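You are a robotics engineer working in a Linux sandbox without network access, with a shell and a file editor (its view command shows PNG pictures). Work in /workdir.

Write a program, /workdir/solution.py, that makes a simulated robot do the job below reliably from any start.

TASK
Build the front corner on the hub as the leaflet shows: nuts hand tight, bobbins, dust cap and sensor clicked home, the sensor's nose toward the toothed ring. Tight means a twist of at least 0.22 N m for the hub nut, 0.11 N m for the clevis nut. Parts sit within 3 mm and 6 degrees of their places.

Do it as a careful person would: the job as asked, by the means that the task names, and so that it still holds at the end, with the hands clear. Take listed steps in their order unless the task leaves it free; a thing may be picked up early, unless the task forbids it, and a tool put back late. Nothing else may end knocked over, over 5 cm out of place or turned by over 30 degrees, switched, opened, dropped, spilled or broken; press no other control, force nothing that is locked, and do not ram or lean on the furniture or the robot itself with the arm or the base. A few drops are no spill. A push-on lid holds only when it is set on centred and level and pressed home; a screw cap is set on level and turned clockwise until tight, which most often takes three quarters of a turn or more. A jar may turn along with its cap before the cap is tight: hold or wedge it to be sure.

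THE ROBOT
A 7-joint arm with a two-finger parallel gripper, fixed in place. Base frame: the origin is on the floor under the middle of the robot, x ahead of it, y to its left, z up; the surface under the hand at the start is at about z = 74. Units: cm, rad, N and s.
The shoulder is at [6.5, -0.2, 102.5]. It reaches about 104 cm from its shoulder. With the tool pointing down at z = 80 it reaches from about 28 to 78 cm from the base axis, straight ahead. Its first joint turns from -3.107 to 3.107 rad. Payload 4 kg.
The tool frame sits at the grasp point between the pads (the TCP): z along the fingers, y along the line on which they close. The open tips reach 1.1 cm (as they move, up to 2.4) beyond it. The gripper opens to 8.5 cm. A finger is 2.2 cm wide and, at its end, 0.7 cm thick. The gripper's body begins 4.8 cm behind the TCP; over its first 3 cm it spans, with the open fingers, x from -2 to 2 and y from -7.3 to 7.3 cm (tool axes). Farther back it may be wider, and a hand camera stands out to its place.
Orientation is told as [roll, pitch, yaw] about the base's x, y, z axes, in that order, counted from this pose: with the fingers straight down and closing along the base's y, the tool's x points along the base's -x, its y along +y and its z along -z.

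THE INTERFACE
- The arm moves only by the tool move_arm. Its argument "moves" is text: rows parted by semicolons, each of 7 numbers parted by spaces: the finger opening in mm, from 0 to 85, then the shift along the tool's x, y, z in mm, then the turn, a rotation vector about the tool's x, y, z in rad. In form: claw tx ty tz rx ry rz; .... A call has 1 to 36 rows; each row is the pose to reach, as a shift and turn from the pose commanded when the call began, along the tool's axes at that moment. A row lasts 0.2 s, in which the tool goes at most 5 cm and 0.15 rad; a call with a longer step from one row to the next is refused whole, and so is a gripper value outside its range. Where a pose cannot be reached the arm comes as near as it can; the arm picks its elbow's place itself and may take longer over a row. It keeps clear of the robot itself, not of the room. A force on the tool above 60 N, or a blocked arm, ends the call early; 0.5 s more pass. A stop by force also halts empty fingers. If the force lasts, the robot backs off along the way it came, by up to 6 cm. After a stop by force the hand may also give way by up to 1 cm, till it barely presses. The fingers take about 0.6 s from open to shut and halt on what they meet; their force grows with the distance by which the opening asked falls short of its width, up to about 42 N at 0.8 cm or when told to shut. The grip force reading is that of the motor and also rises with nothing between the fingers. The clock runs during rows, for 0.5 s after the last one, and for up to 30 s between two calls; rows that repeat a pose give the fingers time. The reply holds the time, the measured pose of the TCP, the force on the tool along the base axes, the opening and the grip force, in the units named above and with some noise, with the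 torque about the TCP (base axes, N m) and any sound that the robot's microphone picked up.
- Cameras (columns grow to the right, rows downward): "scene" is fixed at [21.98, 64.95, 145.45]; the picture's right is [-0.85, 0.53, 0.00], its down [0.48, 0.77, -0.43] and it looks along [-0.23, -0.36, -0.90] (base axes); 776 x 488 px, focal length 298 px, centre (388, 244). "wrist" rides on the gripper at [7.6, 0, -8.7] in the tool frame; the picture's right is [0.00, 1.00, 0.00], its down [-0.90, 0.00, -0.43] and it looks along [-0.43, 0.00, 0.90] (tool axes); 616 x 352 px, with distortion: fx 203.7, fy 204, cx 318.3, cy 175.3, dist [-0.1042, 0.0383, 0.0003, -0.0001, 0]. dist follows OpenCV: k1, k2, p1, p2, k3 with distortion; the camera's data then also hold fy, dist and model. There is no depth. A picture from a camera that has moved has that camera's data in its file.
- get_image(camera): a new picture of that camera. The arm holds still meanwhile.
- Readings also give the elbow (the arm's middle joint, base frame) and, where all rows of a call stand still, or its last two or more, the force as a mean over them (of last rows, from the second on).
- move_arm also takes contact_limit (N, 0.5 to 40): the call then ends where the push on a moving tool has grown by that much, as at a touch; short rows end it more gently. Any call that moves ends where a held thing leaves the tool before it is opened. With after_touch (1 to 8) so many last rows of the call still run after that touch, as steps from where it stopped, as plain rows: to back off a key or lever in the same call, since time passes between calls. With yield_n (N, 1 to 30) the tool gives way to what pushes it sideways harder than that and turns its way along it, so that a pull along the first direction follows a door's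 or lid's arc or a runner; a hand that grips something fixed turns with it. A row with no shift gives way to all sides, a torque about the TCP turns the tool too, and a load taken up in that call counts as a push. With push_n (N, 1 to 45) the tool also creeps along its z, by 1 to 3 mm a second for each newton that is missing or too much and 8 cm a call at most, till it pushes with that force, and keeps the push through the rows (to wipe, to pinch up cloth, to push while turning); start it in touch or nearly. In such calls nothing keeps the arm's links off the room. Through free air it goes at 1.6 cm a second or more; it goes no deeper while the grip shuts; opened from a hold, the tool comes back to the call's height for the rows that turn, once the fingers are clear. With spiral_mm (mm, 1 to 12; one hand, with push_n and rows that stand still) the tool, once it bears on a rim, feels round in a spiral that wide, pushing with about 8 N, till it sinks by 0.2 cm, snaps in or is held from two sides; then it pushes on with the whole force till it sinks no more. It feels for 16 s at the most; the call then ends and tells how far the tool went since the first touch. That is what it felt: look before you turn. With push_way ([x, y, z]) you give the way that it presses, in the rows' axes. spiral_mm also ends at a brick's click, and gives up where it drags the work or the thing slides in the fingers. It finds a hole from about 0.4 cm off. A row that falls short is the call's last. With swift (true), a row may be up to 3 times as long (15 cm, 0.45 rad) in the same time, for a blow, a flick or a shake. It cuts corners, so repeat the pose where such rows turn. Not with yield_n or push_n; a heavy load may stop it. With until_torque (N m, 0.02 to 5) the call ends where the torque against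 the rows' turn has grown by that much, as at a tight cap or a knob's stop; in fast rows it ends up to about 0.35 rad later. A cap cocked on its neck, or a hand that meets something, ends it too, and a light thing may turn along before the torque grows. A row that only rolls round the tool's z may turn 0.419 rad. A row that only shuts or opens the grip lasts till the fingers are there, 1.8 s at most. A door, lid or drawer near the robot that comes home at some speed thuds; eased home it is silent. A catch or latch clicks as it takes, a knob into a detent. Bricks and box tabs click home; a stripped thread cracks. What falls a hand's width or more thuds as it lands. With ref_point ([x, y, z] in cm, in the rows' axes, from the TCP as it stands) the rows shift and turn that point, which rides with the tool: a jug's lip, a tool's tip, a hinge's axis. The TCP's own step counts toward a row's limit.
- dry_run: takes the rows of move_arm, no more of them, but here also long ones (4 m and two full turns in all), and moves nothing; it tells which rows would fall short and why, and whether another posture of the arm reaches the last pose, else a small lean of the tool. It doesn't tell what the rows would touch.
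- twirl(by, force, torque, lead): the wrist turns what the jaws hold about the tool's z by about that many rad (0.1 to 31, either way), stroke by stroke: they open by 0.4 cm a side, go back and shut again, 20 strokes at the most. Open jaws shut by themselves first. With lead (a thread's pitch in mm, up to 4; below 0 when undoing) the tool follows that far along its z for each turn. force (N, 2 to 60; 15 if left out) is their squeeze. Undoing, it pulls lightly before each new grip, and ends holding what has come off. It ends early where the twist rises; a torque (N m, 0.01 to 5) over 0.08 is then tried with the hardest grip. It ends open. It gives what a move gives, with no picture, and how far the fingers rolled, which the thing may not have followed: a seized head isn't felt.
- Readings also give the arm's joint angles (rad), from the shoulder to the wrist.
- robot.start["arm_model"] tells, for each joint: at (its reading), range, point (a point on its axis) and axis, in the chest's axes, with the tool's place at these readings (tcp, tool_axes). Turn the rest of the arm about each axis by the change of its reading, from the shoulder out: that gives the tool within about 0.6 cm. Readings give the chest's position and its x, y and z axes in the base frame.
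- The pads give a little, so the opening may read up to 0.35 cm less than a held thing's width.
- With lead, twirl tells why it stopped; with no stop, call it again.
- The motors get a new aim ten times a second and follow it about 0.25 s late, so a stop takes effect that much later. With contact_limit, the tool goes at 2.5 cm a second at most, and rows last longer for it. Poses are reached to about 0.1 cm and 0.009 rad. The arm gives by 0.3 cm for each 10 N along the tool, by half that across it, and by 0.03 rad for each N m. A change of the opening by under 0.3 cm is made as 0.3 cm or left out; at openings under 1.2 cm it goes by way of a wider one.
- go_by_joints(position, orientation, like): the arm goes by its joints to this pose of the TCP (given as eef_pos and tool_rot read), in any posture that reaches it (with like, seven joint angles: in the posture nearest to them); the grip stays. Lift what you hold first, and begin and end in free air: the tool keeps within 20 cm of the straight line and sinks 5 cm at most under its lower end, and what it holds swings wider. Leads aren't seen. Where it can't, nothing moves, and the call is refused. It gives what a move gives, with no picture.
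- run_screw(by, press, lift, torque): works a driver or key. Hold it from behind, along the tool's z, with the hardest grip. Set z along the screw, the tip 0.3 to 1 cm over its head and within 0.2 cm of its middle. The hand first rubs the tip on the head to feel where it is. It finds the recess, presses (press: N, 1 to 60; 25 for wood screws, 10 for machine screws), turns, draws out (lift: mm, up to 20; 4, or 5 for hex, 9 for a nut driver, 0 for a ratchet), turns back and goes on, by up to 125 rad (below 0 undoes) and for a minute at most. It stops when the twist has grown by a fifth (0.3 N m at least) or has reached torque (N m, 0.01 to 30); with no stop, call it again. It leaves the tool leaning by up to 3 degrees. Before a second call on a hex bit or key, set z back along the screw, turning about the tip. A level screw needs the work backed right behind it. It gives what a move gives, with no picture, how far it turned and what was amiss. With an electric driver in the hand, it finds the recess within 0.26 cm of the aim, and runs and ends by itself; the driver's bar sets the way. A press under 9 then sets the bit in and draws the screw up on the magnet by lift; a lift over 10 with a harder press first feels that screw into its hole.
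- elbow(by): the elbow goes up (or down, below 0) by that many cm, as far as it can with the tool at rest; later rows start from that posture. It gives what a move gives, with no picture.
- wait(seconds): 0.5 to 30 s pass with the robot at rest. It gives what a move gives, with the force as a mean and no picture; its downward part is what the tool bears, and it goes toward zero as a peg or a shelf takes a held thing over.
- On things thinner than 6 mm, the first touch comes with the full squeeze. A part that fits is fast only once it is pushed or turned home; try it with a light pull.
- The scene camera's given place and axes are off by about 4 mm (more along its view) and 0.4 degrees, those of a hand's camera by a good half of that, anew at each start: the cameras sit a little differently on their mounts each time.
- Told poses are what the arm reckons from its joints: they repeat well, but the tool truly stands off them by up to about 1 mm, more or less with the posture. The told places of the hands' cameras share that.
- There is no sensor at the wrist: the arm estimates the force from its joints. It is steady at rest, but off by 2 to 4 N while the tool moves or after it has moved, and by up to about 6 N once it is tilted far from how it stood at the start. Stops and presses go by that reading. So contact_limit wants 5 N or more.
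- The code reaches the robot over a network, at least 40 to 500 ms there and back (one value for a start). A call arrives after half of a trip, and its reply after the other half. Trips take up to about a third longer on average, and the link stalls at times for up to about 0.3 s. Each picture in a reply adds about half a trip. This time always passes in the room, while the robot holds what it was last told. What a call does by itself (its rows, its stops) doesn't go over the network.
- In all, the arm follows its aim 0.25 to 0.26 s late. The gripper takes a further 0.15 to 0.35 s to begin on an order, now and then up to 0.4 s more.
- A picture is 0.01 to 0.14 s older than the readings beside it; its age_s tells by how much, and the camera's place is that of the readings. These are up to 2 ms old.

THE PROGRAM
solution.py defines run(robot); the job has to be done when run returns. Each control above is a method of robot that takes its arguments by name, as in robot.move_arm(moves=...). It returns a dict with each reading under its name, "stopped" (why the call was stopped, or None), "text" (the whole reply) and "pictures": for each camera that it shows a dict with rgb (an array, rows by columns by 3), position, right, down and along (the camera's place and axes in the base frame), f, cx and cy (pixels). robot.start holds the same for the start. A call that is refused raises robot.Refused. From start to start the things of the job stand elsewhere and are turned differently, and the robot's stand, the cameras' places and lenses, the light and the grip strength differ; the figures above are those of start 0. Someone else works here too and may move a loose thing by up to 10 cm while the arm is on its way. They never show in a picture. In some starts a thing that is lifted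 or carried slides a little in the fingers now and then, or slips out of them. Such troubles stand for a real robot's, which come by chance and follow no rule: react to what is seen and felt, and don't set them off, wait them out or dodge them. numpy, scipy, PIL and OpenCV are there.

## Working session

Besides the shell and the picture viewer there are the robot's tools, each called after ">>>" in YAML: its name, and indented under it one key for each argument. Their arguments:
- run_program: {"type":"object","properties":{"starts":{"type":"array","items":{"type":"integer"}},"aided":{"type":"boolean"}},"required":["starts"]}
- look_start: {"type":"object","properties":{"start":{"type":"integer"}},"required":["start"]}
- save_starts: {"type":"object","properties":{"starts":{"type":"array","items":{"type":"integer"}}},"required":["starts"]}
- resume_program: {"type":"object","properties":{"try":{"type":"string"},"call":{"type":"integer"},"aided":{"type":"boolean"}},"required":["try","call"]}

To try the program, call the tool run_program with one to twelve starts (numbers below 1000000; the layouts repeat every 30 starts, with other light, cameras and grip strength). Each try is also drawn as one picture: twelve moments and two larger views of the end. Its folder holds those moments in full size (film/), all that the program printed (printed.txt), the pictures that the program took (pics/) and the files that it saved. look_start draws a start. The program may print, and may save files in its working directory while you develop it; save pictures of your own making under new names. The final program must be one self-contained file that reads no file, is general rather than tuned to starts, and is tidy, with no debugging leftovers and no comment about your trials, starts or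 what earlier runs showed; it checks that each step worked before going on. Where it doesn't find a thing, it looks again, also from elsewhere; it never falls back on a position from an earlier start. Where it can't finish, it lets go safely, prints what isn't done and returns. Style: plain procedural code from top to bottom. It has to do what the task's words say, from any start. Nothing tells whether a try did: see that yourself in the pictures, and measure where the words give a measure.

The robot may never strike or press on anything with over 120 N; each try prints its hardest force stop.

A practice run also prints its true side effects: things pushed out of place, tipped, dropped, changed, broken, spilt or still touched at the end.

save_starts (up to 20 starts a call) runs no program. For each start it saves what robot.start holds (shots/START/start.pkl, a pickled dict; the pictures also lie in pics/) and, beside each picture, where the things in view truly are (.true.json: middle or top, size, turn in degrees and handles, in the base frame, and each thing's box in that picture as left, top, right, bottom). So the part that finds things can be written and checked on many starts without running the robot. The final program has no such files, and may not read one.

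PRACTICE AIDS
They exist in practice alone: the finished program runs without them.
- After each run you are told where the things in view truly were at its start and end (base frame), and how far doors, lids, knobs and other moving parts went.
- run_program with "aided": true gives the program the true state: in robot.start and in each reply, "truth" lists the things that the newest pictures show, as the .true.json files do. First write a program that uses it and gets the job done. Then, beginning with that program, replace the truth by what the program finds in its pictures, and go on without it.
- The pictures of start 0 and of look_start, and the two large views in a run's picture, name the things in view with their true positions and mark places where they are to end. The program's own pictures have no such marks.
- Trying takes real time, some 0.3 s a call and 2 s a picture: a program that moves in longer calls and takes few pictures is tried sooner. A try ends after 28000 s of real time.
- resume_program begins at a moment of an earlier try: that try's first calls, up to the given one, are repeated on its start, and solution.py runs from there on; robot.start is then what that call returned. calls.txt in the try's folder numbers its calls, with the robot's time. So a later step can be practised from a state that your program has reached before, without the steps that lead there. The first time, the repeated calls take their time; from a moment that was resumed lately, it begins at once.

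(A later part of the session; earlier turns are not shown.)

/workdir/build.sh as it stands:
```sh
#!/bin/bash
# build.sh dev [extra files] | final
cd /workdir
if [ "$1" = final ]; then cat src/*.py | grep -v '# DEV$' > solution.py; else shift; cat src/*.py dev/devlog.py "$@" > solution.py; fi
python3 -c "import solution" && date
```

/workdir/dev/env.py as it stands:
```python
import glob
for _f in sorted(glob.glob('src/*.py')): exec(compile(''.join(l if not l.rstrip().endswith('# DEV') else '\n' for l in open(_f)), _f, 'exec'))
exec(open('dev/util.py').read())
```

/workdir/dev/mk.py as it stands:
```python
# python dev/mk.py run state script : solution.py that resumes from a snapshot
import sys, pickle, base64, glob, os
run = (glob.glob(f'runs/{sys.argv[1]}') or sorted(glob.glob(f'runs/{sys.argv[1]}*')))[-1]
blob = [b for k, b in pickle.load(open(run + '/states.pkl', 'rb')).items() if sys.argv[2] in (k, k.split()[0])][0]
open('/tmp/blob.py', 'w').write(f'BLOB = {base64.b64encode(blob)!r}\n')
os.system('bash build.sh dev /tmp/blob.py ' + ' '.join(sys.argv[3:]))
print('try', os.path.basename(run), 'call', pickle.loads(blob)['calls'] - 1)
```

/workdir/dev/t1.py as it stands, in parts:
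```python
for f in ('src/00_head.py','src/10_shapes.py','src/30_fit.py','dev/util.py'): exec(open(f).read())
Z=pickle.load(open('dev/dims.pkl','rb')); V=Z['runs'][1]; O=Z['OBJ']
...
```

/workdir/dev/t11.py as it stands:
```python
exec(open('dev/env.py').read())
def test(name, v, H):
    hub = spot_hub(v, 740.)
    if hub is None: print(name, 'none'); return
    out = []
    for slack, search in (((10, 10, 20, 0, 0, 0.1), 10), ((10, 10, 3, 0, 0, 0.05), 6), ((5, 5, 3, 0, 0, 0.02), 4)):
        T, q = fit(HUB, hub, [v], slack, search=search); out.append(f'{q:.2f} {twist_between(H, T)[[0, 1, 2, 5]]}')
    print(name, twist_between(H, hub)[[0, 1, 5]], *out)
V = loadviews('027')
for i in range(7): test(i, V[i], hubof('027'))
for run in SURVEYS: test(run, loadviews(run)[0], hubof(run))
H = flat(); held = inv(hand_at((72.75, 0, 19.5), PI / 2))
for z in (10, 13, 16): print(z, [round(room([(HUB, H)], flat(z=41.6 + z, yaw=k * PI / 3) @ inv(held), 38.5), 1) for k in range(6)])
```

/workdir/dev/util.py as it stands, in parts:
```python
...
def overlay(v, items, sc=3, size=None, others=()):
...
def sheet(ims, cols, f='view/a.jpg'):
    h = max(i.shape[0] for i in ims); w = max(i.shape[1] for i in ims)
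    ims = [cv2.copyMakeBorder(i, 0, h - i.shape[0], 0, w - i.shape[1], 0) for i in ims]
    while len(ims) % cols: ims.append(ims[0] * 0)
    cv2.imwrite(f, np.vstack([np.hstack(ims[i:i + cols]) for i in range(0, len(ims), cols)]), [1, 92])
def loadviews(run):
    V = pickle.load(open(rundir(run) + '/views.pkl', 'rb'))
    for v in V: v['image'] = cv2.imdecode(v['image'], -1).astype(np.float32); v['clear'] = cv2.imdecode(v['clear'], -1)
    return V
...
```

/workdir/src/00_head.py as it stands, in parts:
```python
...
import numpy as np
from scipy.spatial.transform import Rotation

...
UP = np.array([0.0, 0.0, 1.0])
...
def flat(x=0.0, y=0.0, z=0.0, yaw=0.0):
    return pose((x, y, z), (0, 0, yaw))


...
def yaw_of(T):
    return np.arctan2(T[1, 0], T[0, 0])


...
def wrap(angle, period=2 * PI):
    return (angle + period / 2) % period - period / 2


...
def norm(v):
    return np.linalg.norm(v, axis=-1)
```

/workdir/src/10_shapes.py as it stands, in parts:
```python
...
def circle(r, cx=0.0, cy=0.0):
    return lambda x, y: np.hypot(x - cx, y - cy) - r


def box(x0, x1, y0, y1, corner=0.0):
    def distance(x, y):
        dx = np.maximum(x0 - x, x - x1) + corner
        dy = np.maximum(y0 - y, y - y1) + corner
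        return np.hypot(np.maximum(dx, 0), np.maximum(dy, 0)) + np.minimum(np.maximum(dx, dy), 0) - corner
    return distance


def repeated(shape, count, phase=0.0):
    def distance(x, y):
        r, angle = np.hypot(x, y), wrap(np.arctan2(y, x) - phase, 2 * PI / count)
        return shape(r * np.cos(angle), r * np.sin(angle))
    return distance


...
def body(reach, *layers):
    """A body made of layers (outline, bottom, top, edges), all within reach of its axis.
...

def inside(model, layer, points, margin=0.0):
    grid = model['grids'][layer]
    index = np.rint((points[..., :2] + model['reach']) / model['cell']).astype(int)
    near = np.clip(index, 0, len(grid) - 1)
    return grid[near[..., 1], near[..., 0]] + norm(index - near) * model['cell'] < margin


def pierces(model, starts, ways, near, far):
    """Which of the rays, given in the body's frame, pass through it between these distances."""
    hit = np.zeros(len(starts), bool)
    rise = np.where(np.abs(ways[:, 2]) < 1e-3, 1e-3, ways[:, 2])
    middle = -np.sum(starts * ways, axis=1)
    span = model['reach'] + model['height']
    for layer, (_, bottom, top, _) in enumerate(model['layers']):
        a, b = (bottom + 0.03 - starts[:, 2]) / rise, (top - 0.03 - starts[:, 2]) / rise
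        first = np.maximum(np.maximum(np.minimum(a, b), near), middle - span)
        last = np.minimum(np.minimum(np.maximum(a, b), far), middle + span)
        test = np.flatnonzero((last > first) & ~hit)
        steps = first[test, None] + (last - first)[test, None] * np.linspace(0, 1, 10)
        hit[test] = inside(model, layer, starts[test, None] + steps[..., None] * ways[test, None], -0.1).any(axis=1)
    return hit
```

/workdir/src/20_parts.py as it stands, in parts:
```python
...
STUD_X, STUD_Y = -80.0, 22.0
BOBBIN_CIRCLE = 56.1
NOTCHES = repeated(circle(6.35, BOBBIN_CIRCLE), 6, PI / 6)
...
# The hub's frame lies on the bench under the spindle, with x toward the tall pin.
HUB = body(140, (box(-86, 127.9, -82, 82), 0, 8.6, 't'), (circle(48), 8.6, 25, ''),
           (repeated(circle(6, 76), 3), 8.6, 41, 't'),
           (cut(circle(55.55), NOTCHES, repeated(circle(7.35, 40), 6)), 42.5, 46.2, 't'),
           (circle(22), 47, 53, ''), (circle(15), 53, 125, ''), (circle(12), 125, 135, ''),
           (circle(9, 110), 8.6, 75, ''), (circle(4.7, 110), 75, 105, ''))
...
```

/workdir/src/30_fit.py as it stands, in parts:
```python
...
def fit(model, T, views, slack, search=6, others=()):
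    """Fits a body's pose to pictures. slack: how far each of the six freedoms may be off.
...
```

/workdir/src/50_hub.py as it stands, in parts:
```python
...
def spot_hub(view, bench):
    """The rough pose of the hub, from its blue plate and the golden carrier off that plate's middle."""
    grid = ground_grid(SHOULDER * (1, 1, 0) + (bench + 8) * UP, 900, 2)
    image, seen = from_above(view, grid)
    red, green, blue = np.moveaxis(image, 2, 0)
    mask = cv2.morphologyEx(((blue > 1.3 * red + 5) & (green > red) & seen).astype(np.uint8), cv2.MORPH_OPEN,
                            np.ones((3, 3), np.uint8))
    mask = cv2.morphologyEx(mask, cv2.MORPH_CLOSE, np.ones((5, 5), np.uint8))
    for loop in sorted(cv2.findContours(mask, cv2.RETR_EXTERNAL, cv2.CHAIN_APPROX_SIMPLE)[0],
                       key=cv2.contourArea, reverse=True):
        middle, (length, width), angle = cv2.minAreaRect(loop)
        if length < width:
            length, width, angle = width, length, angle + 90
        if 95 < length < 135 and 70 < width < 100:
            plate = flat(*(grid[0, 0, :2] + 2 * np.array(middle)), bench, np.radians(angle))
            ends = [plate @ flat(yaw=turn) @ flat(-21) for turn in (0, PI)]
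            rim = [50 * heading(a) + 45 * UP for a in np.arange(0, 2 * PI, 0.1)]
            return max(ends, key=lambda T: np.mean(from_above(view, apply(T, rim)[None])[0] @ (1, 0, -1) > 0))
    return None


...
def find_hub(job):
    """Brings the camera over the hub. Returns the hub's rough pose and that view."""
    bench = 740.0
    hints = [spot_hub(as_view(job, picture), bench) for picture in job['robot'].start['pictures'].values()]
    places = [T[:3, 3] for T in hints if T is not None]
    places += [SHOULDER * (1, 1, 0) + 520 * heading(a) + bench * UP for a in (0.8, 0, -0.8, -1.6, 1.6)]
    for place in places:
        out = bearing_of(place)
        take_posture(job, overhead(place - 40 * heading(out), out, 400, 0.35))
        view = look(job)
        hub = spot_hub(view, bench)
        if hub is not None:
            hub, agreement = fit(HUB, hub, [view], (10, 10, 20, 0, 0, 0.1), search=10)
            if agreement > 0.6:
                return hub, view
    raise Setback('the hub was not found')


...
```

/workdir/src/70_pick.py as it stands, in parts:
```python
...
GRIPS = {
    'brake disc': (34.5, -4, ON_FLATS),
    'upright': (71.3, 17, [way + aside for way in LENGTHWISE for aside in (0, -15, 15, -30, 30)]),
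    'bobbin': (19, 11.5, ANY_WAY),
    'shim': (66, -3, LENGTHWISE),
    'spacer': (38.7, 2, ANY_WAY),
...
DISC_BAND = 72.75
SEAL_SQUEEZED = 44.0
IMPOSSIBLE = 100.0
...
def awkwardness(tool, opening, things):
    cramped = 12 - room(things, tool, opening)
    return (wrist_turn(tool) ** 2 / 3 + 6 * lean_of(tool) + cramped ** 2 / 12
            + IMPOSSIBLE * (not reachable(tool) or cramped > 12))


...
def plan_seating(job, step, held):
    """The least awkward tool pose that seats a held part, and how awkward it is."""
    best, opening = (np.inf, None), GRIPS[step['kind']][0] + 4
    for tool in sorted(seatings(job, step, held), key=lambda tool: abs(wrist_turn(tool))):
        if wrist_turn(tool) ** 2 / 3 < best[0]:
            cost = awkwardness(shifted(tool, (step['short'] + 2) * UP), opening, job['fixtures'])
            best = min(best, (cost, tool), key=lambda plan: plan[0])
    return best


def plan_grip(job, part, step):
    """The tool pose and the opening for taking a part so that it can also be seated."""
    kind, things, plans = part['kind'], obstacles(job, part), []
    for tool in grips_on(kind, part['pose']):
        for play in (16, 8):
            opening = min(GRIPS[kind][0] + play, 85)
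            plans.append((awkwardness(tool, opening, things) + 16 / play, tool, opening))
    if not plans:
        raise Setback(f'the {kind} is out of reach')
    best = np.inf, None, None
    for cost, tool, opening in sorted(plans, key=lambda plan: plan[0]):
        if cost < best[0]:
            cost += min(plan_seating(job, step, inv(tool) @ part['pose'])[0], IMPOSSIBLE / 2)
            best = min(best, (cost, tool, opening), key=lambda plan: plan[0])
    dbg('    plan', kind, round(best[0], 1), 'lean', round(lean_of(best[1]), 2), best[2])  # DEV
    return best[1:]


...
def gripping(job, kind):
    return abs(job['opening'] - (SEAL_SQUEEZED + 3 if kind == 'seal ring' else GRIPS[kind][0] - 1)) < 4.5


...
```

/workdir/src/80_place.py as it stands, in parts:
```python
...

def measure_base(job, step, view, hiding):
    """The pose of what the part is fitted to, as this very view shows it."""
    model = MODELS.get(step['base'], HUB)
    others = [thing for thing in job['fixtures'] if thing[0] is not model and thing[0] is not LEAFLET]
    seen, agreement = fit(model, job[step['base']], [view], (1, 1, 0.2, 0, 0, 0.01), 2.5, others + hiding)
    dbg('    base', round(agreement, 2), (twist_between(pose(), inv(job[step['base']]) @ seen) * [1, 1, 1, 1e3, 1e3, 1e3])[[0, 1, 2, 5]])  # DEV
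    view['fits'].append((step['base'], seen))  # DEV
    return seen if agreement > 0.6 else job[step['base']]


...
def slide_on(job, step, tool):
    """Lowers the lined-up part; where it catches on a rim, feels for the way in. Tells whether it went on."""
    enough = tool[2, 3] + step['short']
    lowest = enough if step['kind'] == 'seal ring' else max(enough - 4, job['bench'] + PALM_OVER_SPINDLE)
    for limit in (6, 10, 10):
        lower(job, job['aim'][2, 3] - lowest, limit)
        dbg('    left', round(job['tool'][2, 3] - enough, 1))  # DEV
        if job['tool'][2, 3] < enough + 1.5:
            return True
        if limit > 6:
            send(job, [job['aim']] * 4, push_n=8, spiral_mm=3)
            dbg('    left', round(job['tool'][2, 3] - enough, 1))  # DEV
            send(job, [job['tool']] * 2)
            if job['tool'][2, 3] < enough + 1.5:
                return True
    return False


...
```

```bash
cd /workdir && cat > dev/t12.py <<'E'
exec(open('dev/env.py').read())
V = loadviews('027'); H = flat(374.26, 445.6, 739.99, np.radians(-44.96))
sheet([overlay(V[i], [(HUB, H)], None, (800, 560)) for i in (7, 10)], 2)
for x0 in np.arange(-104, -94, 0.5):
    m = body(140, (box(x0, 127.9, -82, 82), 0, 8.6, 't'), *HUB['layers'][1:])
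    print(x0, round(fit(m, H, V[6:11], (.01, .01, .01, 0, 0, 0), 1)[1], 3), end='; ')
E
python3 dev/t12.py
```

```text
-104.0 0.816; -103.5 0.814; -103.0 0.989; -102.5 0.812; -102.0 0.81; -101.5 0.809; -101.0 0.87; -100.5 0.992; -100.0 0.993; -99.5 0.99; -99.0 0.966; -98.5 0.845; -98.0 0.807; -97.5 0.807; -97.0 0.813; -96.5 0.819; -96.0 0.992; -95.5 0.825; -95.0 0.824; -94.5 0.813; 
```

View /workdir/view/a.jpg

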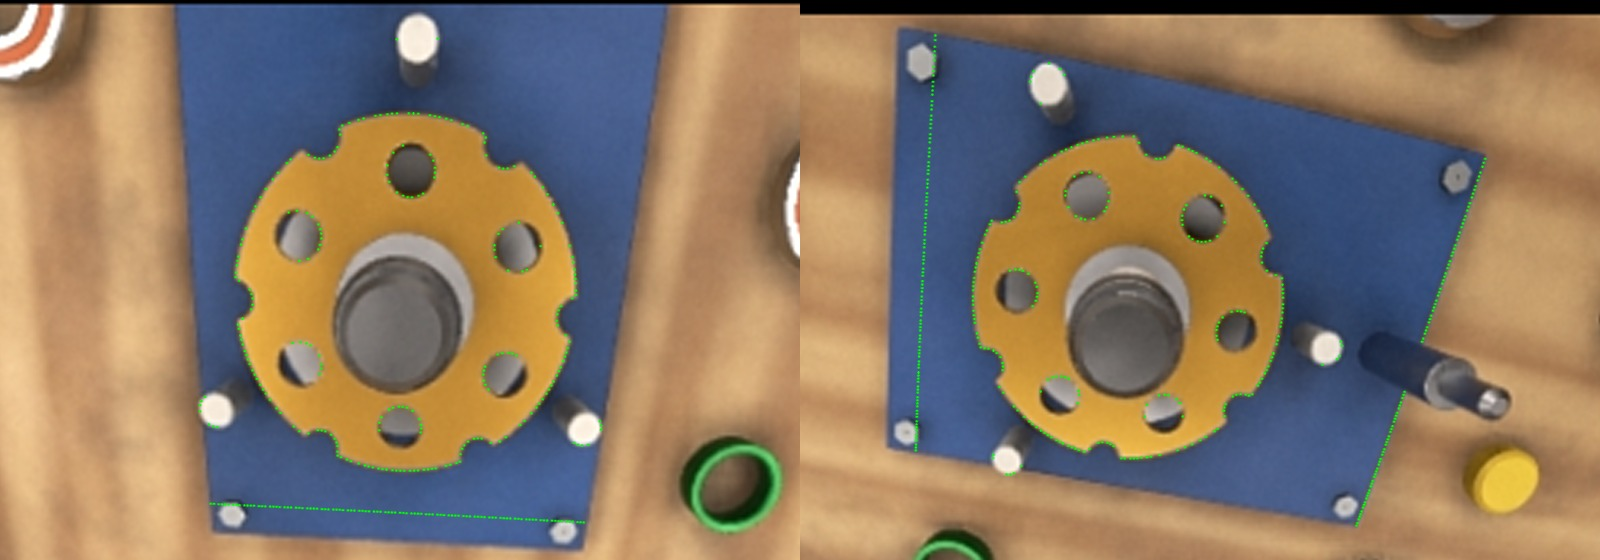

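```bash
cd /workdir && python3 - <<'E'
s=open('src/10_shapes.py').read()
a=s.index('def inside'); b=s.index('def pierces')
s=s[:a]+'''def inside(model, layer, points, margin=0.0):
    near = np.clip(points[..., 1::-1], -model['reach'], model['reach'])
    index = np.moveaxis(near + model['reach'], -1, 0) / model['cell']
    distance = map_coordinates(model['grids'][layer], index, order=1, mode='nearest')
    return distance + norm(points[..., 1::-1] - near) < margin


'''+s[b:]
s=s.replace("ways[test, None], -0.1)","ways[test, None], -0.05)")
open('src/10_shapes.py','w').write(s)
s=open('src/00_head.py').read()
s=s.replace("from scipy.spatial","from scipy.ndimage import map_coordinates\nfrom scipy.spatial")
open('src/00_head.py','w').write(s)
s=open('src/20_parts.py').read()
s=s.replace("box(-86, 127.9, -82, 82)","box(-100, 128, -82, 82)")
open('src/20_parts.py','w').write(s)
s=open('src/50_hub.py').read()
s=s.replace("flat(-21)","flat(-14)").replace("(10, 10, 20, 0, 0, 0.1), search=10","(10, 10, 10, 0, 0, 0.1), search=6")
open('src/50_hub.py','w').write(s)
E
cat dev/hubdims.py; sed -i 's/(10, 10, 3, 0, 0, 0.05)/(10, 10, 10, 0, 0, 0.1)/' dev/t11.py; python3 dev/t11.py | sed 's/np.float64//g' | cut -c1-100
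```

```text
exec(open('dev/t3.py').read().split('for run in')[0])
D = dict(x0=-86.4, x1=128.8, y=82.5, zp=7.6, pr=6, pR=76.4, pz=40.4, r=55.9, nR=56.25, nr=6.3, hr=7.4, hR=40.2, z=45.6, zb=42.5, f=0., k1=0., cx=0., cy=0.)
def layers(d): return [(box(d['x0'], d['x1'], -d['y'], d['y']), 0, d['zp'], 't'), (circle(48), d['zp'], 25, ''), (repeated(circle(d['pr'], d['pR']), 3), d['zp'], d['pz'], 't'),
    (cut(circle(d['r']), repeated(circle(d['nr'], d['nR']), 6, PI / 6), repeated(circle(d['hr'], d['hR']), 6)), d['zb'], d['z'], 't'),
    (circle(22), 47, 53, ''), (circle(15), 52, 125, ''), (circle(12), 125, 135, ''), (circle(9, 110), 7.6, 74, ''), (circle(4.7, 110), 74, 104, '')]
R = []
for run in SURVEYS:
    V = loadviews(run); s = int(run.split('start')[1]); m = pickle.load(open(f'shots/{s}/start.pkl', 'rb'))['arm_model']
    L = open(rundir(run) + '/log.txt').read().split('\n')
    q3 = [float(re.search(r'q3=(\S+)', L[i - 1])[1]) for i, l in enumerate(L) if 'picture' in l]
    for v, c in zip(V, q3):
        f = lambda x: twist_between(chain(m, np.insert(x, 2, c))[0], v['tool']) * [1, 1, 1, 300, 300, 300]
        q = np.insert(least_squares(f, [bearing_of(v['tool'][:3, 3]), .4, 1.5, 0, 1.2, wrist_turn(v['tool'])]).x, 2, c)
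        v['base'] = v['tool'] @ CAMERA_ON_TOOL; _, ax, pt = chain(m, q); v['J'] = np.r_[np.cross(ax, v['base'][:3, 3] - pt).T, ax.T]
        v['lens'] = v['focal'], np.array(v['dist']), v['centre']
    R.append([V, hubof(run), inv(V[0]['base']) @ V[0]['camera'], np.zeros(7)])
def lens(v, d): return dict(v, focal=v['lens'][0] * (1 + d['f'] / 100), dist=v['lens'][1] + [d['k1'] / 100, 0, 0, 0, 0], centre=v['lens'][2] + [d['cx'], d['cy']])
keys = [k for k in D if k not in ('zb', 'zp') + tuple(sys.argv[1:])]; n = len(keys)
stiff = 1 / np.array([20, 20, 20, 1e-5, 1e-5, 0.1, 3, 3, 8, 0.006, 0.006, 0.006] + [0.002] * 7) ** 2
slack = np.diag(np.array([0.1, 0.1, 0.1, 0.0004, 0.0004, 0.0003]) ** 2)
for search in (2.5, 2.5, 1.5, 1.5, 1.5, 1.5):
    M = body(140, *layers(D)); HH, gg = np.eye(n) * 0.1, np.zeros(n); back = []; res = []
    for r in R:
        V, hub, mount, dq = r
        H = np.zeros((19 + n, 19 + n)); H[:19, :19] = np.diag(stiff); g = np.r_[-stiff * np.r_[np.zeros(6), twist_between(pose(), mount), dq], np.zeros(n)]
        for v in V:
            camera = v['camera'] = nudged(v['base'], v['J'] @ dq) @ mount; w = lens(v, D); ch = showing(M, hub, w)
            A, b, agree = edge_equations(M, hub, w, ch, search, camera[:3, 3]); P = M['points'][ch]; li = M['layer'][ch]; cols = []
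            W = apply(hub, P); px = project(w, W); rates = np.stack([project(w, W + 0.1 * a) - px for a in np.eye(3)], 2) / 0.1
            for k in keys:
                d = dict(D); d[k] += 0.02; mv = np.zeros((len(P), 3))
                for j, (l0, l1) in enumerate(zip(layers(D), layers(d))):
                    s = li == j; mv[s] = -(l1[0](*P[s, :2].T) - l0[0](*P[s, :2].T))[:, None] * M['normals'][ch][s] + (l1[2] - l0[2]) * UP
                mv = mv @ hub[:3, :3].T
                if k in ('f', 'k1', 'cx', 'cy'): mv = np.einsum('nij,nj->ni', np.linalg.pinv(rates), project(lens(v, d), W) - px)
                cols.append((A[:, :3] * mv).sum(1) / 0.02)
            F = np.c_[A @ np.c_[lever(hub, camera), -np.kron(np.eye(2), camera[:3, :3]), -v['J']], np.array(cols).T]
            K = np.linalg.inv(np.linalg.inv(slack) + A.T @ A); FA = F.T @ A
            H += F.T @ F - FA @ K @ FA.T; g += F.T @ b - FA @ K @ A.T @ b
            res.append(norm(np.linalg.lstsq(A[:, :2], b, rcond=None)[0]))
        Hi = np.linalg.inv(H[:19, :19]); HH += H[19:, 19:] - H[19:, :19] @ Hi @ H[:19, 19:]; gg += g[19:] - H[19:, :19] @ Hi @ g[:19]; back.append((Hi, H[:19, 19:], g[:19]))
    x = np.linalg.solve(HH, gg)
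    for k, dx in zip(keys, x): D[k] += dx
    for r, (Hi, B, g) in zip(R, back):
        c = Hi @ (g - B @ x); r[1:] = nudged(r[1], c[:6]), r[2] @ pose(c[6:9], c[9:12]), r[3] + c[12:]
print({k: round(float(v), 2) for k, v in D.items()}); print(np.reshape(res, (-1, 11)).mean(0))
print(np.array([[*r[1][:3, 3], np.degrees(yaw_of(r[1]))] for r in R]).T); print(np.mean([r[3] for r in R], 0) * 1e3, np.mean([twist_between(pose(), r[2]) for r in R], 0) * [1, 1, 1, 1e3, 1e3, 1e3])
0 [-1.22  0.24 -0.  ] 0.99 [-1.1   0.29  0.1  -0.01] 0.99 [-1.1   0.29  0.1  -0.01] 0.99 [-1.1   0.2
1 [-1.72 -0.26 -0.  ] 1.00 [-1.14  0.24  0.01 -0.01] 1.00 [-1.14  0.24  0.01 -0.01] 1.00 [-1.14  0.2
2 [-1.22  0.24 -0.  ] 1.00 [-0.69  0.47 -0.44 -0.01] 1.00 [-0.69  0.47 -0.44 -0.01] 1.00 [-0.69  0.4
3 none
4 none
5 none
6 [ 2.78 -4.76 -0.  ] 0.96 [ 0.71 -0.32 -1.14 -0.  ] 0.96 [ 0.71 -0.32 -1.13 -0.  ] 0.96 [ 0.71 -0.3
008_start0 [ 0.03 -0.29 -0.  ] 1.00 [-0.12 -0.24  0.69  0.  ] 1.00 [-0.12 -0.24  0.69  0.  ] 1.00 [-
009_start3 [ 0.06  0.05 -0.  ] 1.00 [-0.09 -0.04  0.6  -0.  ] 1.00 [-0.09 -0.04  0.6  -0.  ] 1.00 [-
009_start5 [-0.55  0.33 -0.  ] 1.00 [-0.34  0.04  0.85  0.  ] 1.00 [-0.34  0.04  0.85  0.  ] 1.00 [-
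009_start8 [ 0.27  0.15 -0.  ] 1.00 [-0.09 -0.3   0.67  0.  ] 1.00 [-0.09 -0.3   0.67  0.  ] 1.00 [-
009_start9 [-0.13 -0.51 -0.  ] 1.00 [-0.03 -0.42  0.67  0.  ] 1.00 [-0.03 -0.42  0.67  0.  ] 1.00 [-
009_start10 [ 0.32 -0.82  0.  ] 1.00 [ 0.08 -0.47  0.61 -0.  ] 1.00 [ 0.08 -0.47  0.61 -0.  ] 1.00 [
009_start11 [ 0.33 -0.05 -0.  ] 1.00 [-0.05 -0.23  1.08  0.  ] 1.00 [-0.05 -0.23  1.08  0.  ] 1.00 [
009_start23 [ 0.57  0.21 -0.  ] 1.00 [-0.16 -0.19  0.77  0.  ] 1.00 [-0.16 -0.19  0.77  0.  ] 1.00 [
009_start24 [ 0.11 -0.35 -0.  ] 1.00 [ 0.21 -0.26  0.44  0.  ] 1.00 [ 0.21 -0.26  0.44  0.  ] 1.00 [
009_start25 [-0.27 -0.74 -0.  ] 1.00 [0.14 0.17 0.61 0.  ] 1.00 [0.14 0.17 0.61 0.  ] 1.00 [0.14 0.1
009_start27 [ 0.04 -0.32 -0.  ] 1.00 [-0.22 -0.17  0.71 -0.  ] 1.00 [-0.22 -0.17  0.71 -0.  ] 1.00 [
009_start28 [ 0.85  0.08 -0.  ] 1.00 [ 0.27 -0.21  1.22  0.  ] 1.00 [ 0.27 -0.21  1.22  0.  ] 1.00 [
009_start29 [ 0.67 -0.16 -0.  ] 1.00 [ 0.01 -0.54  0.54  0.  ] 1.00 [ 0.01 -0.54  0.54  0.  ] 1.00 [
10 [(-4.0), (-0.9), (-0.9), (-0.9), (-0.9), (-0.9)]
13 [(-4.0), (-0.9), (-0.9), (-0.9), (-0.9), (-0.9)]
16 [(-2.7), (2.1), (2.1), (2.1), (2.1), (2.1)]
```

```bash
cd /workdir; sed -i 's/x0=-86.4, x1=128.8, y=82.5, zp=7.6/x0=-100, x1=128, y=82, zp=8/' dev/hubdims.py && timeout 500 python3 dev/hubdims.py f k1 cx cy 2>&1 | tail -12
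```

```text
{'x0': -99.89, 'x1': 127.98, 'y': 82.03, 'zp': 8.0, 'pr': 6.05, 'pR': 76.01, 'pz': 40.4, 'r': 55.61, 'nR': 56.3, 'nr': 6.36, 'hr': 7.31, 'hR': 39.95, 'z': 45.6, 'zb': 42.5, 'f': 0.0, 'k1': 0.0, 'cx': 0.0, 'cy': 0.0}
[0.16 0.07 0.05 0.1  0.11 0.11 0.17 0.19 0.12 0.31 0.2 ]
[[374.66 375.   409.27 410.46 530.34 481.03 515.83 530.13 410.47 529.96 630.27 481.51 680.1 ]
 [445.58 374.73 410.75 480.72  49.54 480.8  446.29  50.35 480.96  49.63  -0.73 409.91 100.51]
 [740.43 740.34 739.93 740.56 740.27 740.98 741.25 740.6  740.8  741.15 741.   740.96 741.55]
 [-44.96 -45.02 -44.89 -45.04 -90.05 -44.98 -44.93 -89.97 -44.98 -90.03 -90.07 -45.07 -89.89]]
[ 0.01 -0.69  0.42  0.16 -0.26 -0.4   0.12] [-0.55 -0.26 -0.13  1.43  0.57 -0.81]
```

```bash
cd /workdir && python3 - <<'E'
s=open('src/20_parts.py').read()
s=s.replace("BOBBIN_CIRCLE = 56.1","BOBBIN_CIRCLE = 56.2").replace("circle(55.55), NOTCHES, repeated(circle(7.35, 40), 6)","circle(55.6), NOTCHES, repeated(circle(7.3, 40), 6)")
open('src/20_parts.py','w').write(s)
s=open('src/70_pick.py').read()
s=s.replace("(step['short'] + 2) * UP","(step['short'] + 5) * UP")
s=s.replace("""        for play in (16, 8):
            opening = min(GRIPS[kind][0] + play, 85)
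            plans.append((awkwardness(tool, opening, things) + 16 / play, tool, opening))
""","""        detour = norm((tool - job['tool'])[:2, 3]) / 100 + abs(wrap(yaw_of(tool) - yaw_of(job['tool']))) / 2
        for play in (16, 8):
            opening = min(GRIPS[kind][0] + play, 85)
            plans.append((awkwardness(tool, opening, things) + detour + 16 / play, tool, opening))
""")
open('src/70_pick.py','w').write(s)
E
bash build.sh dev
```

```text
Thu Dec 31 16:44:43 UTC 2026
```

>>> run_program:
  starts: [0]

```text
start 0: the program ran to its end; ended at 96 s after 35 calls; force stops 0; side effects: fc disc is still touched; picture: runs/028_start0/film.png
truly, at the start (base frame, cm): floating brake disc middle [22.6, 65.4, 75.8], turned -20.0 degrees; seal ring middle [12.8, 51.4, 74.4], turned -176.0 degrees; wheel bearing middle [29.4, 29.7, 74.6], turned -55.0 degrees; bearing spacer middle [22.8, 39.1, 74.7], turned 105.0 degrees; front upright middle [75.8, 32.1, 76.9], turned -79.0 degrees; wheel bearing middle [54.4, 48.0, 74.6], turned -110.0 degrees; toothed speed ring middle [38.9, 24.8, 74.5], turned -76.0 degrees; camber shim middle [68.6, 19.1, 75.3], turned 21.0 degrees; ball joint clevis middle [49.6, 12.0, 74.6], turned 87.0 degrees; drive bobbin middle [-2.0, 58.9, 75.4], turned -47.0 degrees; drive bobbin middle [0.9, 55.9, 75.4], turned -47.0 degrees; drive bobbin middle [3.8, 52.8, 75.4], turned -47.0 degrees; drive bobbin middle [1.1, 61.8, 75.4], turned -47.0 degrees; drive bobbin middle [4.0, 58.7, 75.4], turned -47.0 degrees; drive bobbin middle [6.8, 55.7, 75.4], turned -47.0 degrees; hub nut middle [43.1, 17.3, 74.6], turned -36.0 degrees
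truly, at the end (base frame, cm): floating brake disc middle [37.4, 44.6, 79.7], turned -45.0 degrees; seal ring middle [12.8, 51.4, 74.4], turned -176.0 degrees; wheel bearing middle [29.4, 29.7, 74.6], turned -55.0 degrees; bearing spacer middle [22.8, 39.1, 74.7], turned 105.0 degrees; front upright middle [75.8, 32.1, 76.9], turned -79.0 degrees; wheel bearing middle [54.4, 48.0, 74.6], turned -110.0 degrees; toothed speed ring middle [38.9, 24.8, 74.5], turned -76.0 degrees; camber shim middle [68.6, 19.1, 75.3], turned 21.0 degrees; ball joint clevis middle [49.6, 12.0, 74.6], turned 87.0 degrees; drive bobbin middle [-2.0, 58.9, 75.4], turned -47.0 degrees; drive bobbin middle [0.9, 55.9, 75.4], turned -47.0 degrees; drive bobbin middle [3.8, 52.8, 75.4], turned -47.0 degrees; drive bobbin middle [1.1, 61.8, 75.4], turned -47.0 degrees; drive bobbin middle [4.0, 58.7, 75.4], turned -47.0 degrees; drive bobbin middle [6.8, 55.7, 75.4], turned -47.0 degrees; hub nut middle [43.1, 17.3, 74.6], turned -36.0 degrees
SETBACK the brake disc cannot be fitted the way it is held
```

```bash
cd /workdir; ./L | grep -vE "move<|miss|picture|plan|close " | cut -c1-200 | sed -n '18,130p'
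```

```text
clevis nut [(0.86, 322, -22), (0.85, 322, -22), (0.85, 381, -56), (0.79, 381, -55), (0.19, 210, 39), (0.14, -277, 46), (0.12, -218, -229), (0.12, -227, 39)]
== 0 brake disc: resume at call 23
  #28 t=83 lower<take p=-318.0,12.0,35.7 w=-0.21 F=-0.4,-0.4,0.7 M=-0.08,0.07,0.13 o=42.0 g=0 q3=0.3 
  #29 t=85 set_claw<take p=-318.1,11.8,35.5 w=-0.21 F=-0.6,-0.8,0.6 M=0.06,0.31,0.19 o=34.5 g=42 q3=0.3 
    held brake disc 0.91 [-0.11  0.05 -0.3  -0.66 -3.27  1.25] [-0.   72.8  19.26]
      closely [-0.11  0.05 -0.29 -0.77 -3.21  1.17]
    base 0.99 [ 0.1   0.02  0.26 -0.54]
    off [  0.37   0.55 126.93  15.23  13.14   0.9 ] cost 8.3
    held brake disc 0.89 [-0.11  0.02 -0.32 -0.23 -3.31  1.32] [-0.   72.77 19.24]
      closely [-0.11  0.03 -0.3  -0.4  -3.17  1.13]
    base 0.98 [ 0.18 -0.23  0.09 -0.19]
Traceback (most recent call last):
  File "solution.py", line 1200, in run
    try: _run(robot)
         ~~~~^^^^^^^
  File "solution.py", line 1155, in run
    do_step(job, job['to do'][0])
    ~~~~~~~^^^^^^^^^^^^^^^^^^^^^^
  File "solution.py", line 1142, in do_step
    fit_part(job, step)
    ~~~~~~~~^^^^^^^^^^^
  File "solution.py", line 1108, in fit_part
    tool, held = line_up(job, step)
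                 ~~~~~~~^^^^^^^^^^^
  File "solution.py", line 999, in line_up
    raise Setback(f'the {kind} cannot be fitted the way it is held')
<run_path>.Setback: the brake disc cannot be fitted the way it is held

SETBACK the brake disc cannot be fitted the way it is held
```

```bash
cd /workdir && sed -i 's/or cramped > 12))/or cramped > 14.5))/' src/70_pick.py && python3 dev/mk.py 028 0
```

```text
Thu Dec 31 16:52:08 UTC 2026
try 028_start0 call 23
```

>>> resume_program:
  try: "028_start0"
  call: 23

```text
start 0: the program crashed; ended at 101 s after 36 calls; force stops 0; side effects: fc bobbin0 is still touched; picture: runs/029_start0/film.png
truly, at the start (base frame, cm): floating brake disc middle [22.6, 65.4, 75.8], turned -20.0 degrees; seal ring middle [12.8, 51.4, 74.4], turned -176.0 degrees; wheel bearing middle [29.4, 29.7, 74.6], turned -55.0 degrees; bearing spacer middle [22.8, 39.1, 74.7], turned 105.0 degrees; front upright middle [75.8, 32.1, 76.9], turned -79.0 degrees; wheel bearing middle [54.4, 48.0, 74.6], turned -110.0 degrees; toothed speed ring middle [38.9, 24.8, 74.5], turned -76.0 degrees; camber shim middle [68.6, 19.1, 75.3], turned 21.0 degrees; ball joint clevis middle [49.6, 12.0, 74.6], turned 87.0 degrees; drive bobbin middle [-2.0, 58.9, 75.4], turned -47.0 degrees; drive bobbin middle [0.9, 55.9, 75.4], turned -47.0 degrees; drive bobbin middle [3.8, 52.8, 75.4], turned -47.0 degrees; drive bobbin middle [1.1, 61.8, 75.4], turned -47.0 degrees; drive bobbin middle [4.0, 58.7, 75.4], turned -47.0 degrees; drive bobbin middle [6.8, 55.7, 75.4], turned -47.0 degrees; hub nut middle [43.1, 17.3, 74.6], turned -36.0 degrees
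truly, at the end (base frame, cm): floating brake disc middle [37.4, 44.4, 78.4], turned -45.0 degrees; seal ring middle [12.8, 51.4, 74.4], turned -176.0 degrees; wheel bearing middle [29.4, 29.7, 74.6], turned -55.0 degrees; bearing spacer middle [22.8, 39.1, 74.7], turned 105.0 degrees; front upright middle [75.8, 32.1, 76.9], turned -79.0 degrees; wheel bearing middle [54.4, 48.0, 74.6], turned -110.0 degrees; toothed speed ring middle [38.9, 24.8, 74.5], turned -76.0 degrees; ball joint clevis middle [49.6, 12.0, 74.6], turned 87.0 degrees; drive bobbin middle [42.9, 43.1, 80.0], turned -122.0 degrees; drive bobbin middle [0.9, 55.9, 75.4], turned -47.0 degrees; drive bobbin middle [3.8, 52.8, 75.4], turned -47.0 degrees; drive bobbin middle [1.1, 61.8, 75.4], turned -47.0 degrees; drive bobbin middle [4.0, 58.7, 75.4], turned -47.0 degrees; drive bobbin middle [6.8, 55.7, 75.4], turned -47.0 degrees; hub nut middle [43.1, 17.3, 74.6], turned -36.0 degrees; dust cap middle [47.8, 27.8, 74.7], turned -85.0 degrees
Traceback (most recent call last):
  File "solution.py", line 1200, in run
    try: _run(robot)
         ~~~~^^^^^^^
  File "solution.py", line 1155, in run
    do_step(job, job['to do'][0])
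    ~~~~~~~^^^^^^^^^^^^^^^^^^^^^^
  File "solution.py", line 1142, in do_step
    fit_part(job, step)
    ~~~~~~~~^^^^^^^^^^^
  File "solution.py", line 1109, in fit_part
    if kind == 'brake disc' or slide_on(job, step, tool):
                               ~~~~~~~~^^^^^^^^^^^^^^^^^
  File "solution.py", line 1019, in slide_on
    lowest = enough if step['kind'] == 'seal ring' else max(enough - 4, job['bench'] + PALM_OVER_SPINDLE)
                                                                                       ^^^^^^^^^^^^^^^^^
NameError: name 'PALM_OVER_SPINDLE' is not defined
```

```bash
cd /workdir; ./L | grep -vE "move<|miss|picture|plan|close |<take|let_go" | cut -c1-170 | head -120
```

```text
runs/029_start0
  #23 t=44 restore<resumed p=-280.1,48.2,219.3 w=-0.57 F=0.2,0.4,0.7 M=-0.30,0.04,-0.12 o=85.2 g=0 q3=0.5 taken
== 0 brake disc: resume at call 23
    held brake disc 0.91 [-0.05  0.03 -0.03  8.06  0.35  4.75] [-0.44 72.78 20.02]
      closely [-0.05  0.02 -0.01  7.7   0.48  4.38]
    base 0.98 [-0.07 -0.08  0.24 -0.86]
    off [ -1.07  -1.44 127.44  19.64  13.66  -9.03] cost 7.2
    held brake disc 0.91 [-0.04 -0.02 -0.03  8.69  1.32  4.48] [-0.44 72.73 20.02]
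      closely [-0.05 -0.04 -0.01  8.29  1.58  3.95]
    base 0.97 [ 0.02 -0.34  0.14 -0.5 ]
    off [ 0.44  0.79  0.77  0.22 -3.16 -0.19] cost 7.1
    held brake disc 0.89 [-0.02 -0.03 -0.01  9.14  1.53  4.3 ] [-0.42 72.72 20.04]
      closely [-0.03 -0.05  0.01  8.73  1.81  3.74]
    base 0.98 [ 0.04 -0.21  0.12  0.07]
    off [-0.49  0.59  0.36  1.39  0.52 -1.55] cost 7.3
    held brake disc 0.9 [-0.03 -0.03  0.01  9.14  1.62  4.23] [-0.42 72.72 20.06]
      closely [-0.04 -0.05  0.03  8.71  1.93  3.62]
    base 0.98 [ 0.1  -0.22  0.44  0.12]
    off [ 0.27  0.02 -0.88  0.75  1.13 -1.47] cost 7.3
RES brake disc 0.97 [ 0.49 -1.38  0.23] lean 0.001 yaw 0.009
== 1 bobbin: resume at call 47
    held bobbin 0.93 [ -0.88   0.03   0.88  -1.4  -43.54  -0.16] [-0.95  0.03 36.97]
      closely [ 0.29  0.08  0.05  0.03 -3.13  0.  ]
    base 0.98 [0.05 0.05 0.04 0.19]
    off [  0.26  -1.15 113.3   -2.35   5.19  -6.13] cost 0.1
    held bobbin 0.96 [ -0.75  -0.15   0.77   0.23 -40.9    0.02] [-0.83 -0.15 36.86]
      closely [ 0.29 -0.18  0.05 -0.07 -2.98 -0.  ]
    base 0.97 [0.06 0.05 0.26 0.25]
    off [-0.32  0.08  0.01  0.56 -6.77  2.58] cost 0.1
                               ~~~~~~~~^^^^^^^^^^^^^^^^^
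  File "solution.py", line 1019, in slide_on
    lowest = enough if step['kind'] == 'seal ring' else max(enough - 4, job['bench'] + PALM_OVER_SPINDLE)
                                                                                       ^^^^^^^^^^^^^^^^^
NameError: name 'PALM_OVER_SPINDLE' is not defined
```

```bash
cd /workdir && python3 - <<'E'
s=open('src/80_place.py').read()
s=s.replace("""    enough = tool[2, 3] + step['short']
    lowest = enough if step['kind'] == 'seal ring' else max(enough - 4, job['bench'] + PALM_OVER_SPINDLE)
""","""    floor = job['bench'] + PALM_OVER_SPINDLE * (step['kind'] != 'bobbin')
    enough = max(tool[2, 3] + step['short'], floor)
    lowest = max(enough - 4, floor)
""")
s=s.replace("\ndef measure_base","\nPALM_OVER_SPINDLE = 88.0  # the TCP's least height over the bench while the spindle is between the fingers\n\n\ndef measure_base",1)
open('src/80_place.py','w').write(s)
E
cat > dev/lint.py <<'E'
import symtable, builtins, re
src = open('solution.py').read(); top = symtable.symtable(src, 's', 'exec')
known = {s.get_name() for s in top.get_symbols() if s.is_assigned() or s.is_imported()}; used = {s.get_name() for s in top.get_symbols() if s.is_referenced()}
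def walk(t):
    for s in t.get_symbols():
        if s.is_global() and s.is_referenced():
            used.add(s.get_name())
            if s.get_name() not in known and not hasattr(builtins, s.get_name()) and s.get_name() != 'BLOB': print('UNDEFINED', s.get_name(), 'in', t.get_name())
    for c in t.get_children(): walk(c)
walk(top)
if 'def dbg' not in src:
    print('unused:', known - used - {'run'}, 'long:', [i + 1 for i, l in enumerate(src.split('\n')) if len(l) > 120])
E
sed -i 's/^python3 -c "import solution" \&\& date/python3 dev\/lint.py; python3 -c "import solution" \&\& date/' build.sh; python3 dev/mk.py 028 0
```

```text
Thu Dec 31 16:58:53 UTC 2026
try 028_start0 call 23
```

>>> resume_program:
  try: "028_start0"
  call: 23

```text
start 0: the program ran to its end; ended at 307 s after 164 calls; force stops 0; side effects: fc seal is still touched; picture: runs/030_start0/film.png
truly, at the start (base frame, cm): floating brake disc middle [22.6, 65.4, 75.8], turned -20.0 degrees; seal ring middle [12.8, 51.4, 74.4], turned -176.0 degrees; wheel bearing middle [29.4, 29.7, 74.6], turned -55.0 degrees; bearing spacer middle [22.8, 39.1, 74.7], turned 105.0 degrees; front upright middle [75.8, 32.1, 76.9], turned -79.0 degrees; wheel bearing middle [54.4, 48.0, 74.6], turned -110.0 degrees; toothed speed ring middle [38.9, 24.8, 74.5], turned -76.0 degrees; camber shim middle [68.6, 19.1, 75.3], turned 21.0 degrees; ball joint clevis middle [49.6, 12.0, 74.6], turned 87.0 degrees; drive bobbin middle [-2.0, 58.9, 75.4], turned -47.0 degrees; drive bobbin middle [0.9, 55.9, 75.4], turned -47.0 degrees; drive bobbin middle [3.8, 52.8, 75.4], turned -47.0 degrees; drive bobbin middle [1.1, 61.8, 75.4], turned -47.0 degrees; drive bobbin middle [4.0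, 58.7, 75.4], turned -47.0 degrees; drive bobbin middle [6.8, 55.7, 75.4], turned -47.0 degrees; hub nut middle [43.1, 17.3, 74.6], turned -36.0 degrees
truly, at the end (base frame, cm): floating brake disc middle [37.5, 44.6, 78.4], turned -45.0 degrees; seal ring middle [12.7, 51.4, 74.4], turned -177.0 degrees; wheel bearing middle [29.4, 29.7, 74.6], turned -55.0 degrees; bearing spacer middle [22.8, 39.1, 74.7], turned 105.0 degrees; front upright middle [75.8, 32.1, 76.9], turned -79.0 degrees; wheel bearing middle [54.4, 48.0, 74.6], turned -110.0 degrees; toothed speed ring middle [38.9, 24.8, 74.5], turned -76.0 degrees; camber shim middle [68.6, 19.1, 75.3], turned 21.0 degrees; ball joint clevis middle [49.6, 12.0, 74.6], turned 87.0 degrees; drive bobbin middle [42.9, 43.1, 78.7], turned -122.0 degrees; drive bobbin middle [33.5, 40.6, 78.7], turned -46.0 degrees; drive bobbin middle [41.4, 48.5, 78.7], turned -78.0 degrees; drive bobbin middle [32.1, 46.0, 78.7], turned -122.0 degrees; drive bobbin middle [36.0, 50.0, 78.7], turned -77.0 degrees; drive bobbin middle [38.9, 39.1, 78.7], turned -63.0 degrees; hub nut middle [43.1, 17.3, 74.6], turned -36.0 degrees
SETBACK the fingers did not close well on the seal ring
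```

```bash
cd /workdir; ./L | grep -E "RES|left|top at|heard|rolled|SETB|spiral|slide_on|rror" | grep -v "lower<" | cut -c1-250 | head -120
```

```text
RES brake disc 0.98 [-0.87 -0.13  0.1 ] lean 0.002 yaw 0.003
    left -0.4
    top at 2.3
  #60 t=106 click_home<fit_part p=49.3,27.6,80.1 w=-0.60 F=0.1,-10.5,33.3 M=-0.50,-0.04,0.04 o=0.0 g=32 q3=0.5 heard: snap
    top at 0.7
RES bobbin 1.0 [-0.22  0.02 -0.25] lean 0.004 yaw -1.047
    left -0.1
    top at 2.2
  #82 t=142 click_home<fit_part p=-48.0,-28.6,80.3 w=-0.53 F=2.3,-5.7,21.0 M=-0.32,0.06,0.02 o=0.0 g=32 q3=0.4 heard: snap
    top at 0.9
RES bobbin 0.97 [ 0.28  0.3  -1.22] lean 0.011 yaw 2.094
    left -1.1
    top at 2.0
  #105 t=179 click_home<fit_part p=0.2,55.5,80.2 w=0.11 F=1.1,-12.3,32.5 M=-0.56,-0.02,-0.06 o=0.0 g=32 q3=0.3 heard: snap
    top at 0.8
RES bobbin 0.99 [-0.35 -0.09 -0.21] lean 0.011 yaw -1.309
    left -1.5
    top at 2.1
  #129 t=218 click_home<fit_part p=0.6,-56.5,80.3 w=0.08 F=1.3,-10.6,31.9 M=-0.28,-0.11,-0.01 o=0.0 g=31 q3=0.2 heard: snap
    top at 0.8
RES bobbin 1.0 [ 0.44  0.18 -1.1 ] lean 0.009 yaw 2.356
    left -0.4
    top at 1.9
  #155 t=256 click_home<fit_part p=-48.2,28.2,80.2 w=0.28 F=1.3,-7.6,20.6 M=-0.40,-0.08,0.00 o=0.0 g=32 q3=0.2 heard: snap
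    top at 0.6
RES bobbin 0.85 [-0.59  0.24 -0.74] lean 0.006 yaw -2.356
    left -1.0
    top at 2.3
  #178 t=294 click_home<fit_part p=49.0,-28.2,80.2 w=0.18 F=1.0,-10.7,33.4 M=-0.54,0.08,-0.02 o=0.0 g=32 q3=0.2 heard: snap
    top at 0.8
RES bobbin 1.0 [ 0.34 -0.44 -1.25] lean 0.011 yaw 1.046
SETBACK the fingers did not close well on the seal ring
```

```bash
cd /workdir && ./L | grep -A14 "== 7" | cut -c1-190
```

```text
== 7 seal ring: resume at call 181
    plan seal ring 4.3 lean 0.0 66
  #182 t=301 move<travel p=-223.2,-126.1,77.6 w=0.39 F=-0.7,-0.6,0.3 M=0.08,-0.05,0.02 o=66.3 g=0 q3=-0.0 
    close seal ring [(0.87, array([ 0.23, -0.86, -0.13,  0.  ,  0.  ,  0.  ]))]
    plan seal ring 1.1 lean 0.0 66
  #184 t=303 move<take p=-222.1,-126.9,58.3 w=0.39 F=-1.0,0.0,1.2 M=-0.13,-0.08,-0.04 o=66.3 g=0 q3=-0.0 
  #185 t=304 move<take p=-222.6,-126.8,45.1 w=0.39 F=-0.6,0.4,0.9 M=-0.23,0.03,0.02 o=66.3 g=0 q3=-0.0 
  #186 t=306 lower<take p=-223.1,-126.9,22.7 w=0.39 F=-0.4,0.4,0.3 M=-0.16,0.02,0.13 o=66.3 g=0 q3=0.0 
    miss [-0.35  0.18 -0.43 -5.51 -3.53 -0.73]
  #187 t=307 set_claw<take p=-223.2,-126.9,23.2 w=0.39 F=-0.4,0.4,0.3 M=-0.18,0.04,0.10 o=42.3 g=3 q3=0.0 
Traceback (most recent call last):
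  File "solution.py", line 1204, in run
    try: _run(robot)
         ~~~~^^^^^^^
  File "solution.py", line 1159, in run
```

```bash
cd /workdir && python3 - <<'E'
s=open('src/70_pick.py').read()
s=s.replace("SEAL_SQUEEZED = 44.0","SEAL_SQUEEZED = 43.0")
s=s.replace("""    return abs(job['opening'] - (SEAL_SQUEEZED + 3 if kind == 'seal ring' else GRIPS[kind][0] - 1)) < 4.5""","""    width = GRIPS[kind][0]
    return (SEAL_SQUEEZED if kind == 'seal ring' else width) - 5 < job['opening'] < width + 3""")
open('src/70_pick.py','w').write(s)
E
bash build.sh dev; cat > R <<'E'
#!/bin/bash
./L $1 | grep -E "RES|left|top at|heard|rolled|SETB|spiral|slide_on|rror" | grep -v "lower<" | sed -E 's/ w=[^ ]+//; s/ M=[^ ]+//; s/ q3=[^ ]+//' | cut -c1-250
E
chmod +x R
```

```text
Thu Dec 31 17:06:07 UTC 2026
```

>>> run_program:
  starts: [0]

```text
start 0: the program ran to its end; ended at 358 s after 201 calls; force stops 0; side effects: none; picture: runs/031_start0/film.png
truly, at the start (base frame, cm): floating brake disc middle [22.6, 65.4, 75.8], turned -20.0 degrees; seal ring middle [12.8, 51.4, 74.4], turned -176.0 degrees; wheel bearing middle [29.4, 29.7, 74.6], turned -55.0 degrees; bearing spacer middle [22.8, 39.1, 74.7], turned 105.0 degrees; front upright middle [75.8, 32.1, 76.9], turned -79.0 degrees; wheel bearing middle [54.4, 48.0, 74.6], turned -110.0 degrees; toothed speed ring middle [38.9, 24.8, 74.5], turned -76.0 degrees; camber shim middle [68.6, 19.1, 75.3], turned 21.0 degrees; ball joint clevis middle [49.6, 12.0, 74.6], turned 87.0 degrees; drive bobbin middle [-2.0, 58.9, 75.4], turned -47.0 degrees; drive bobbin middle [0.9, 55.9, 75.4], turned -47.0 degrees; drive bobbin middle [3.8, 52.8, 75.4], turned -47.0 degrees; drive bobbin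 middle [1.1, 61.8, 75.4], turned -47.0 degrees; drive bobbin middle [4.0, 58.7, 75.4], turned -47.0 degrees; drive bobbin middle [6.8, 55.7, 75.4], turned -47.0 degrees; hub nut middle [43.1, 17.3, 74.6], turned -36.0 degrees
truly, at the end (base frame, cm): floating brake disc middle [37.5, 44.6, 78.4], turned 15.0 degrees; seal ring middle [37.5, 44.6, 80.2], turned 132.0 degrees; wheel bearing middle [29.4, 29.7, 74.6], turned -55.0 degrees; bearing spacer middle [22.8, 39.1, 74.7], turned 105.0 degrees; front upright middle [75.8, 32.1, 76.9], turned -79.0 degrees; wheel bearing middle [54.4, 48.0, 74.6], turned -110.0 degrees; toothed speed ring middle [38.9, 24.8, 74.5], turned -76.0 degrees; camber shim middle [68.6, 19.1, 75.3], turned 21.0 degrees; ball joint clevis middle [49.6, 12.0, 74.6], turned 87.0 degrees; drive bobbin middle [42.9, 43.1, 78.7], turned -134.0 degrees; drive bobbin middle [32.1, 46.0, 78.7], turned -107.0 degrees; drive bobbin middle [36.0, 50.0, 78.7], turned -30.0 degrees; drive bobbin middle [41.4, 48.5, 78.7], turned -90.0 degrees; drive bobbin middle [33.5, 40.6, 78.7], turned -91.0 degrees; drive bobbin middle [38.9, 39.1, 78.7], turned -62.0 degrees; hub nut middle [43.1, 17.3, 74.6], turned -36.0 degrees
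SETBACK the seal ring does not sit on its seat
```

```bash
cd /workdir; ./R | tail -n +30
```

```text
    top at 1.0
RES bobbin 0.99 [ 0.08 -0.51 -1.48] lean 0.013 yaw 1.047
    left -1.5
RES seal ring 1.0 [ 0.15 -0.61  2.8 ] lean 0.018 yaw 1.833
SETBACK the seal ring does not sit on its seat
```

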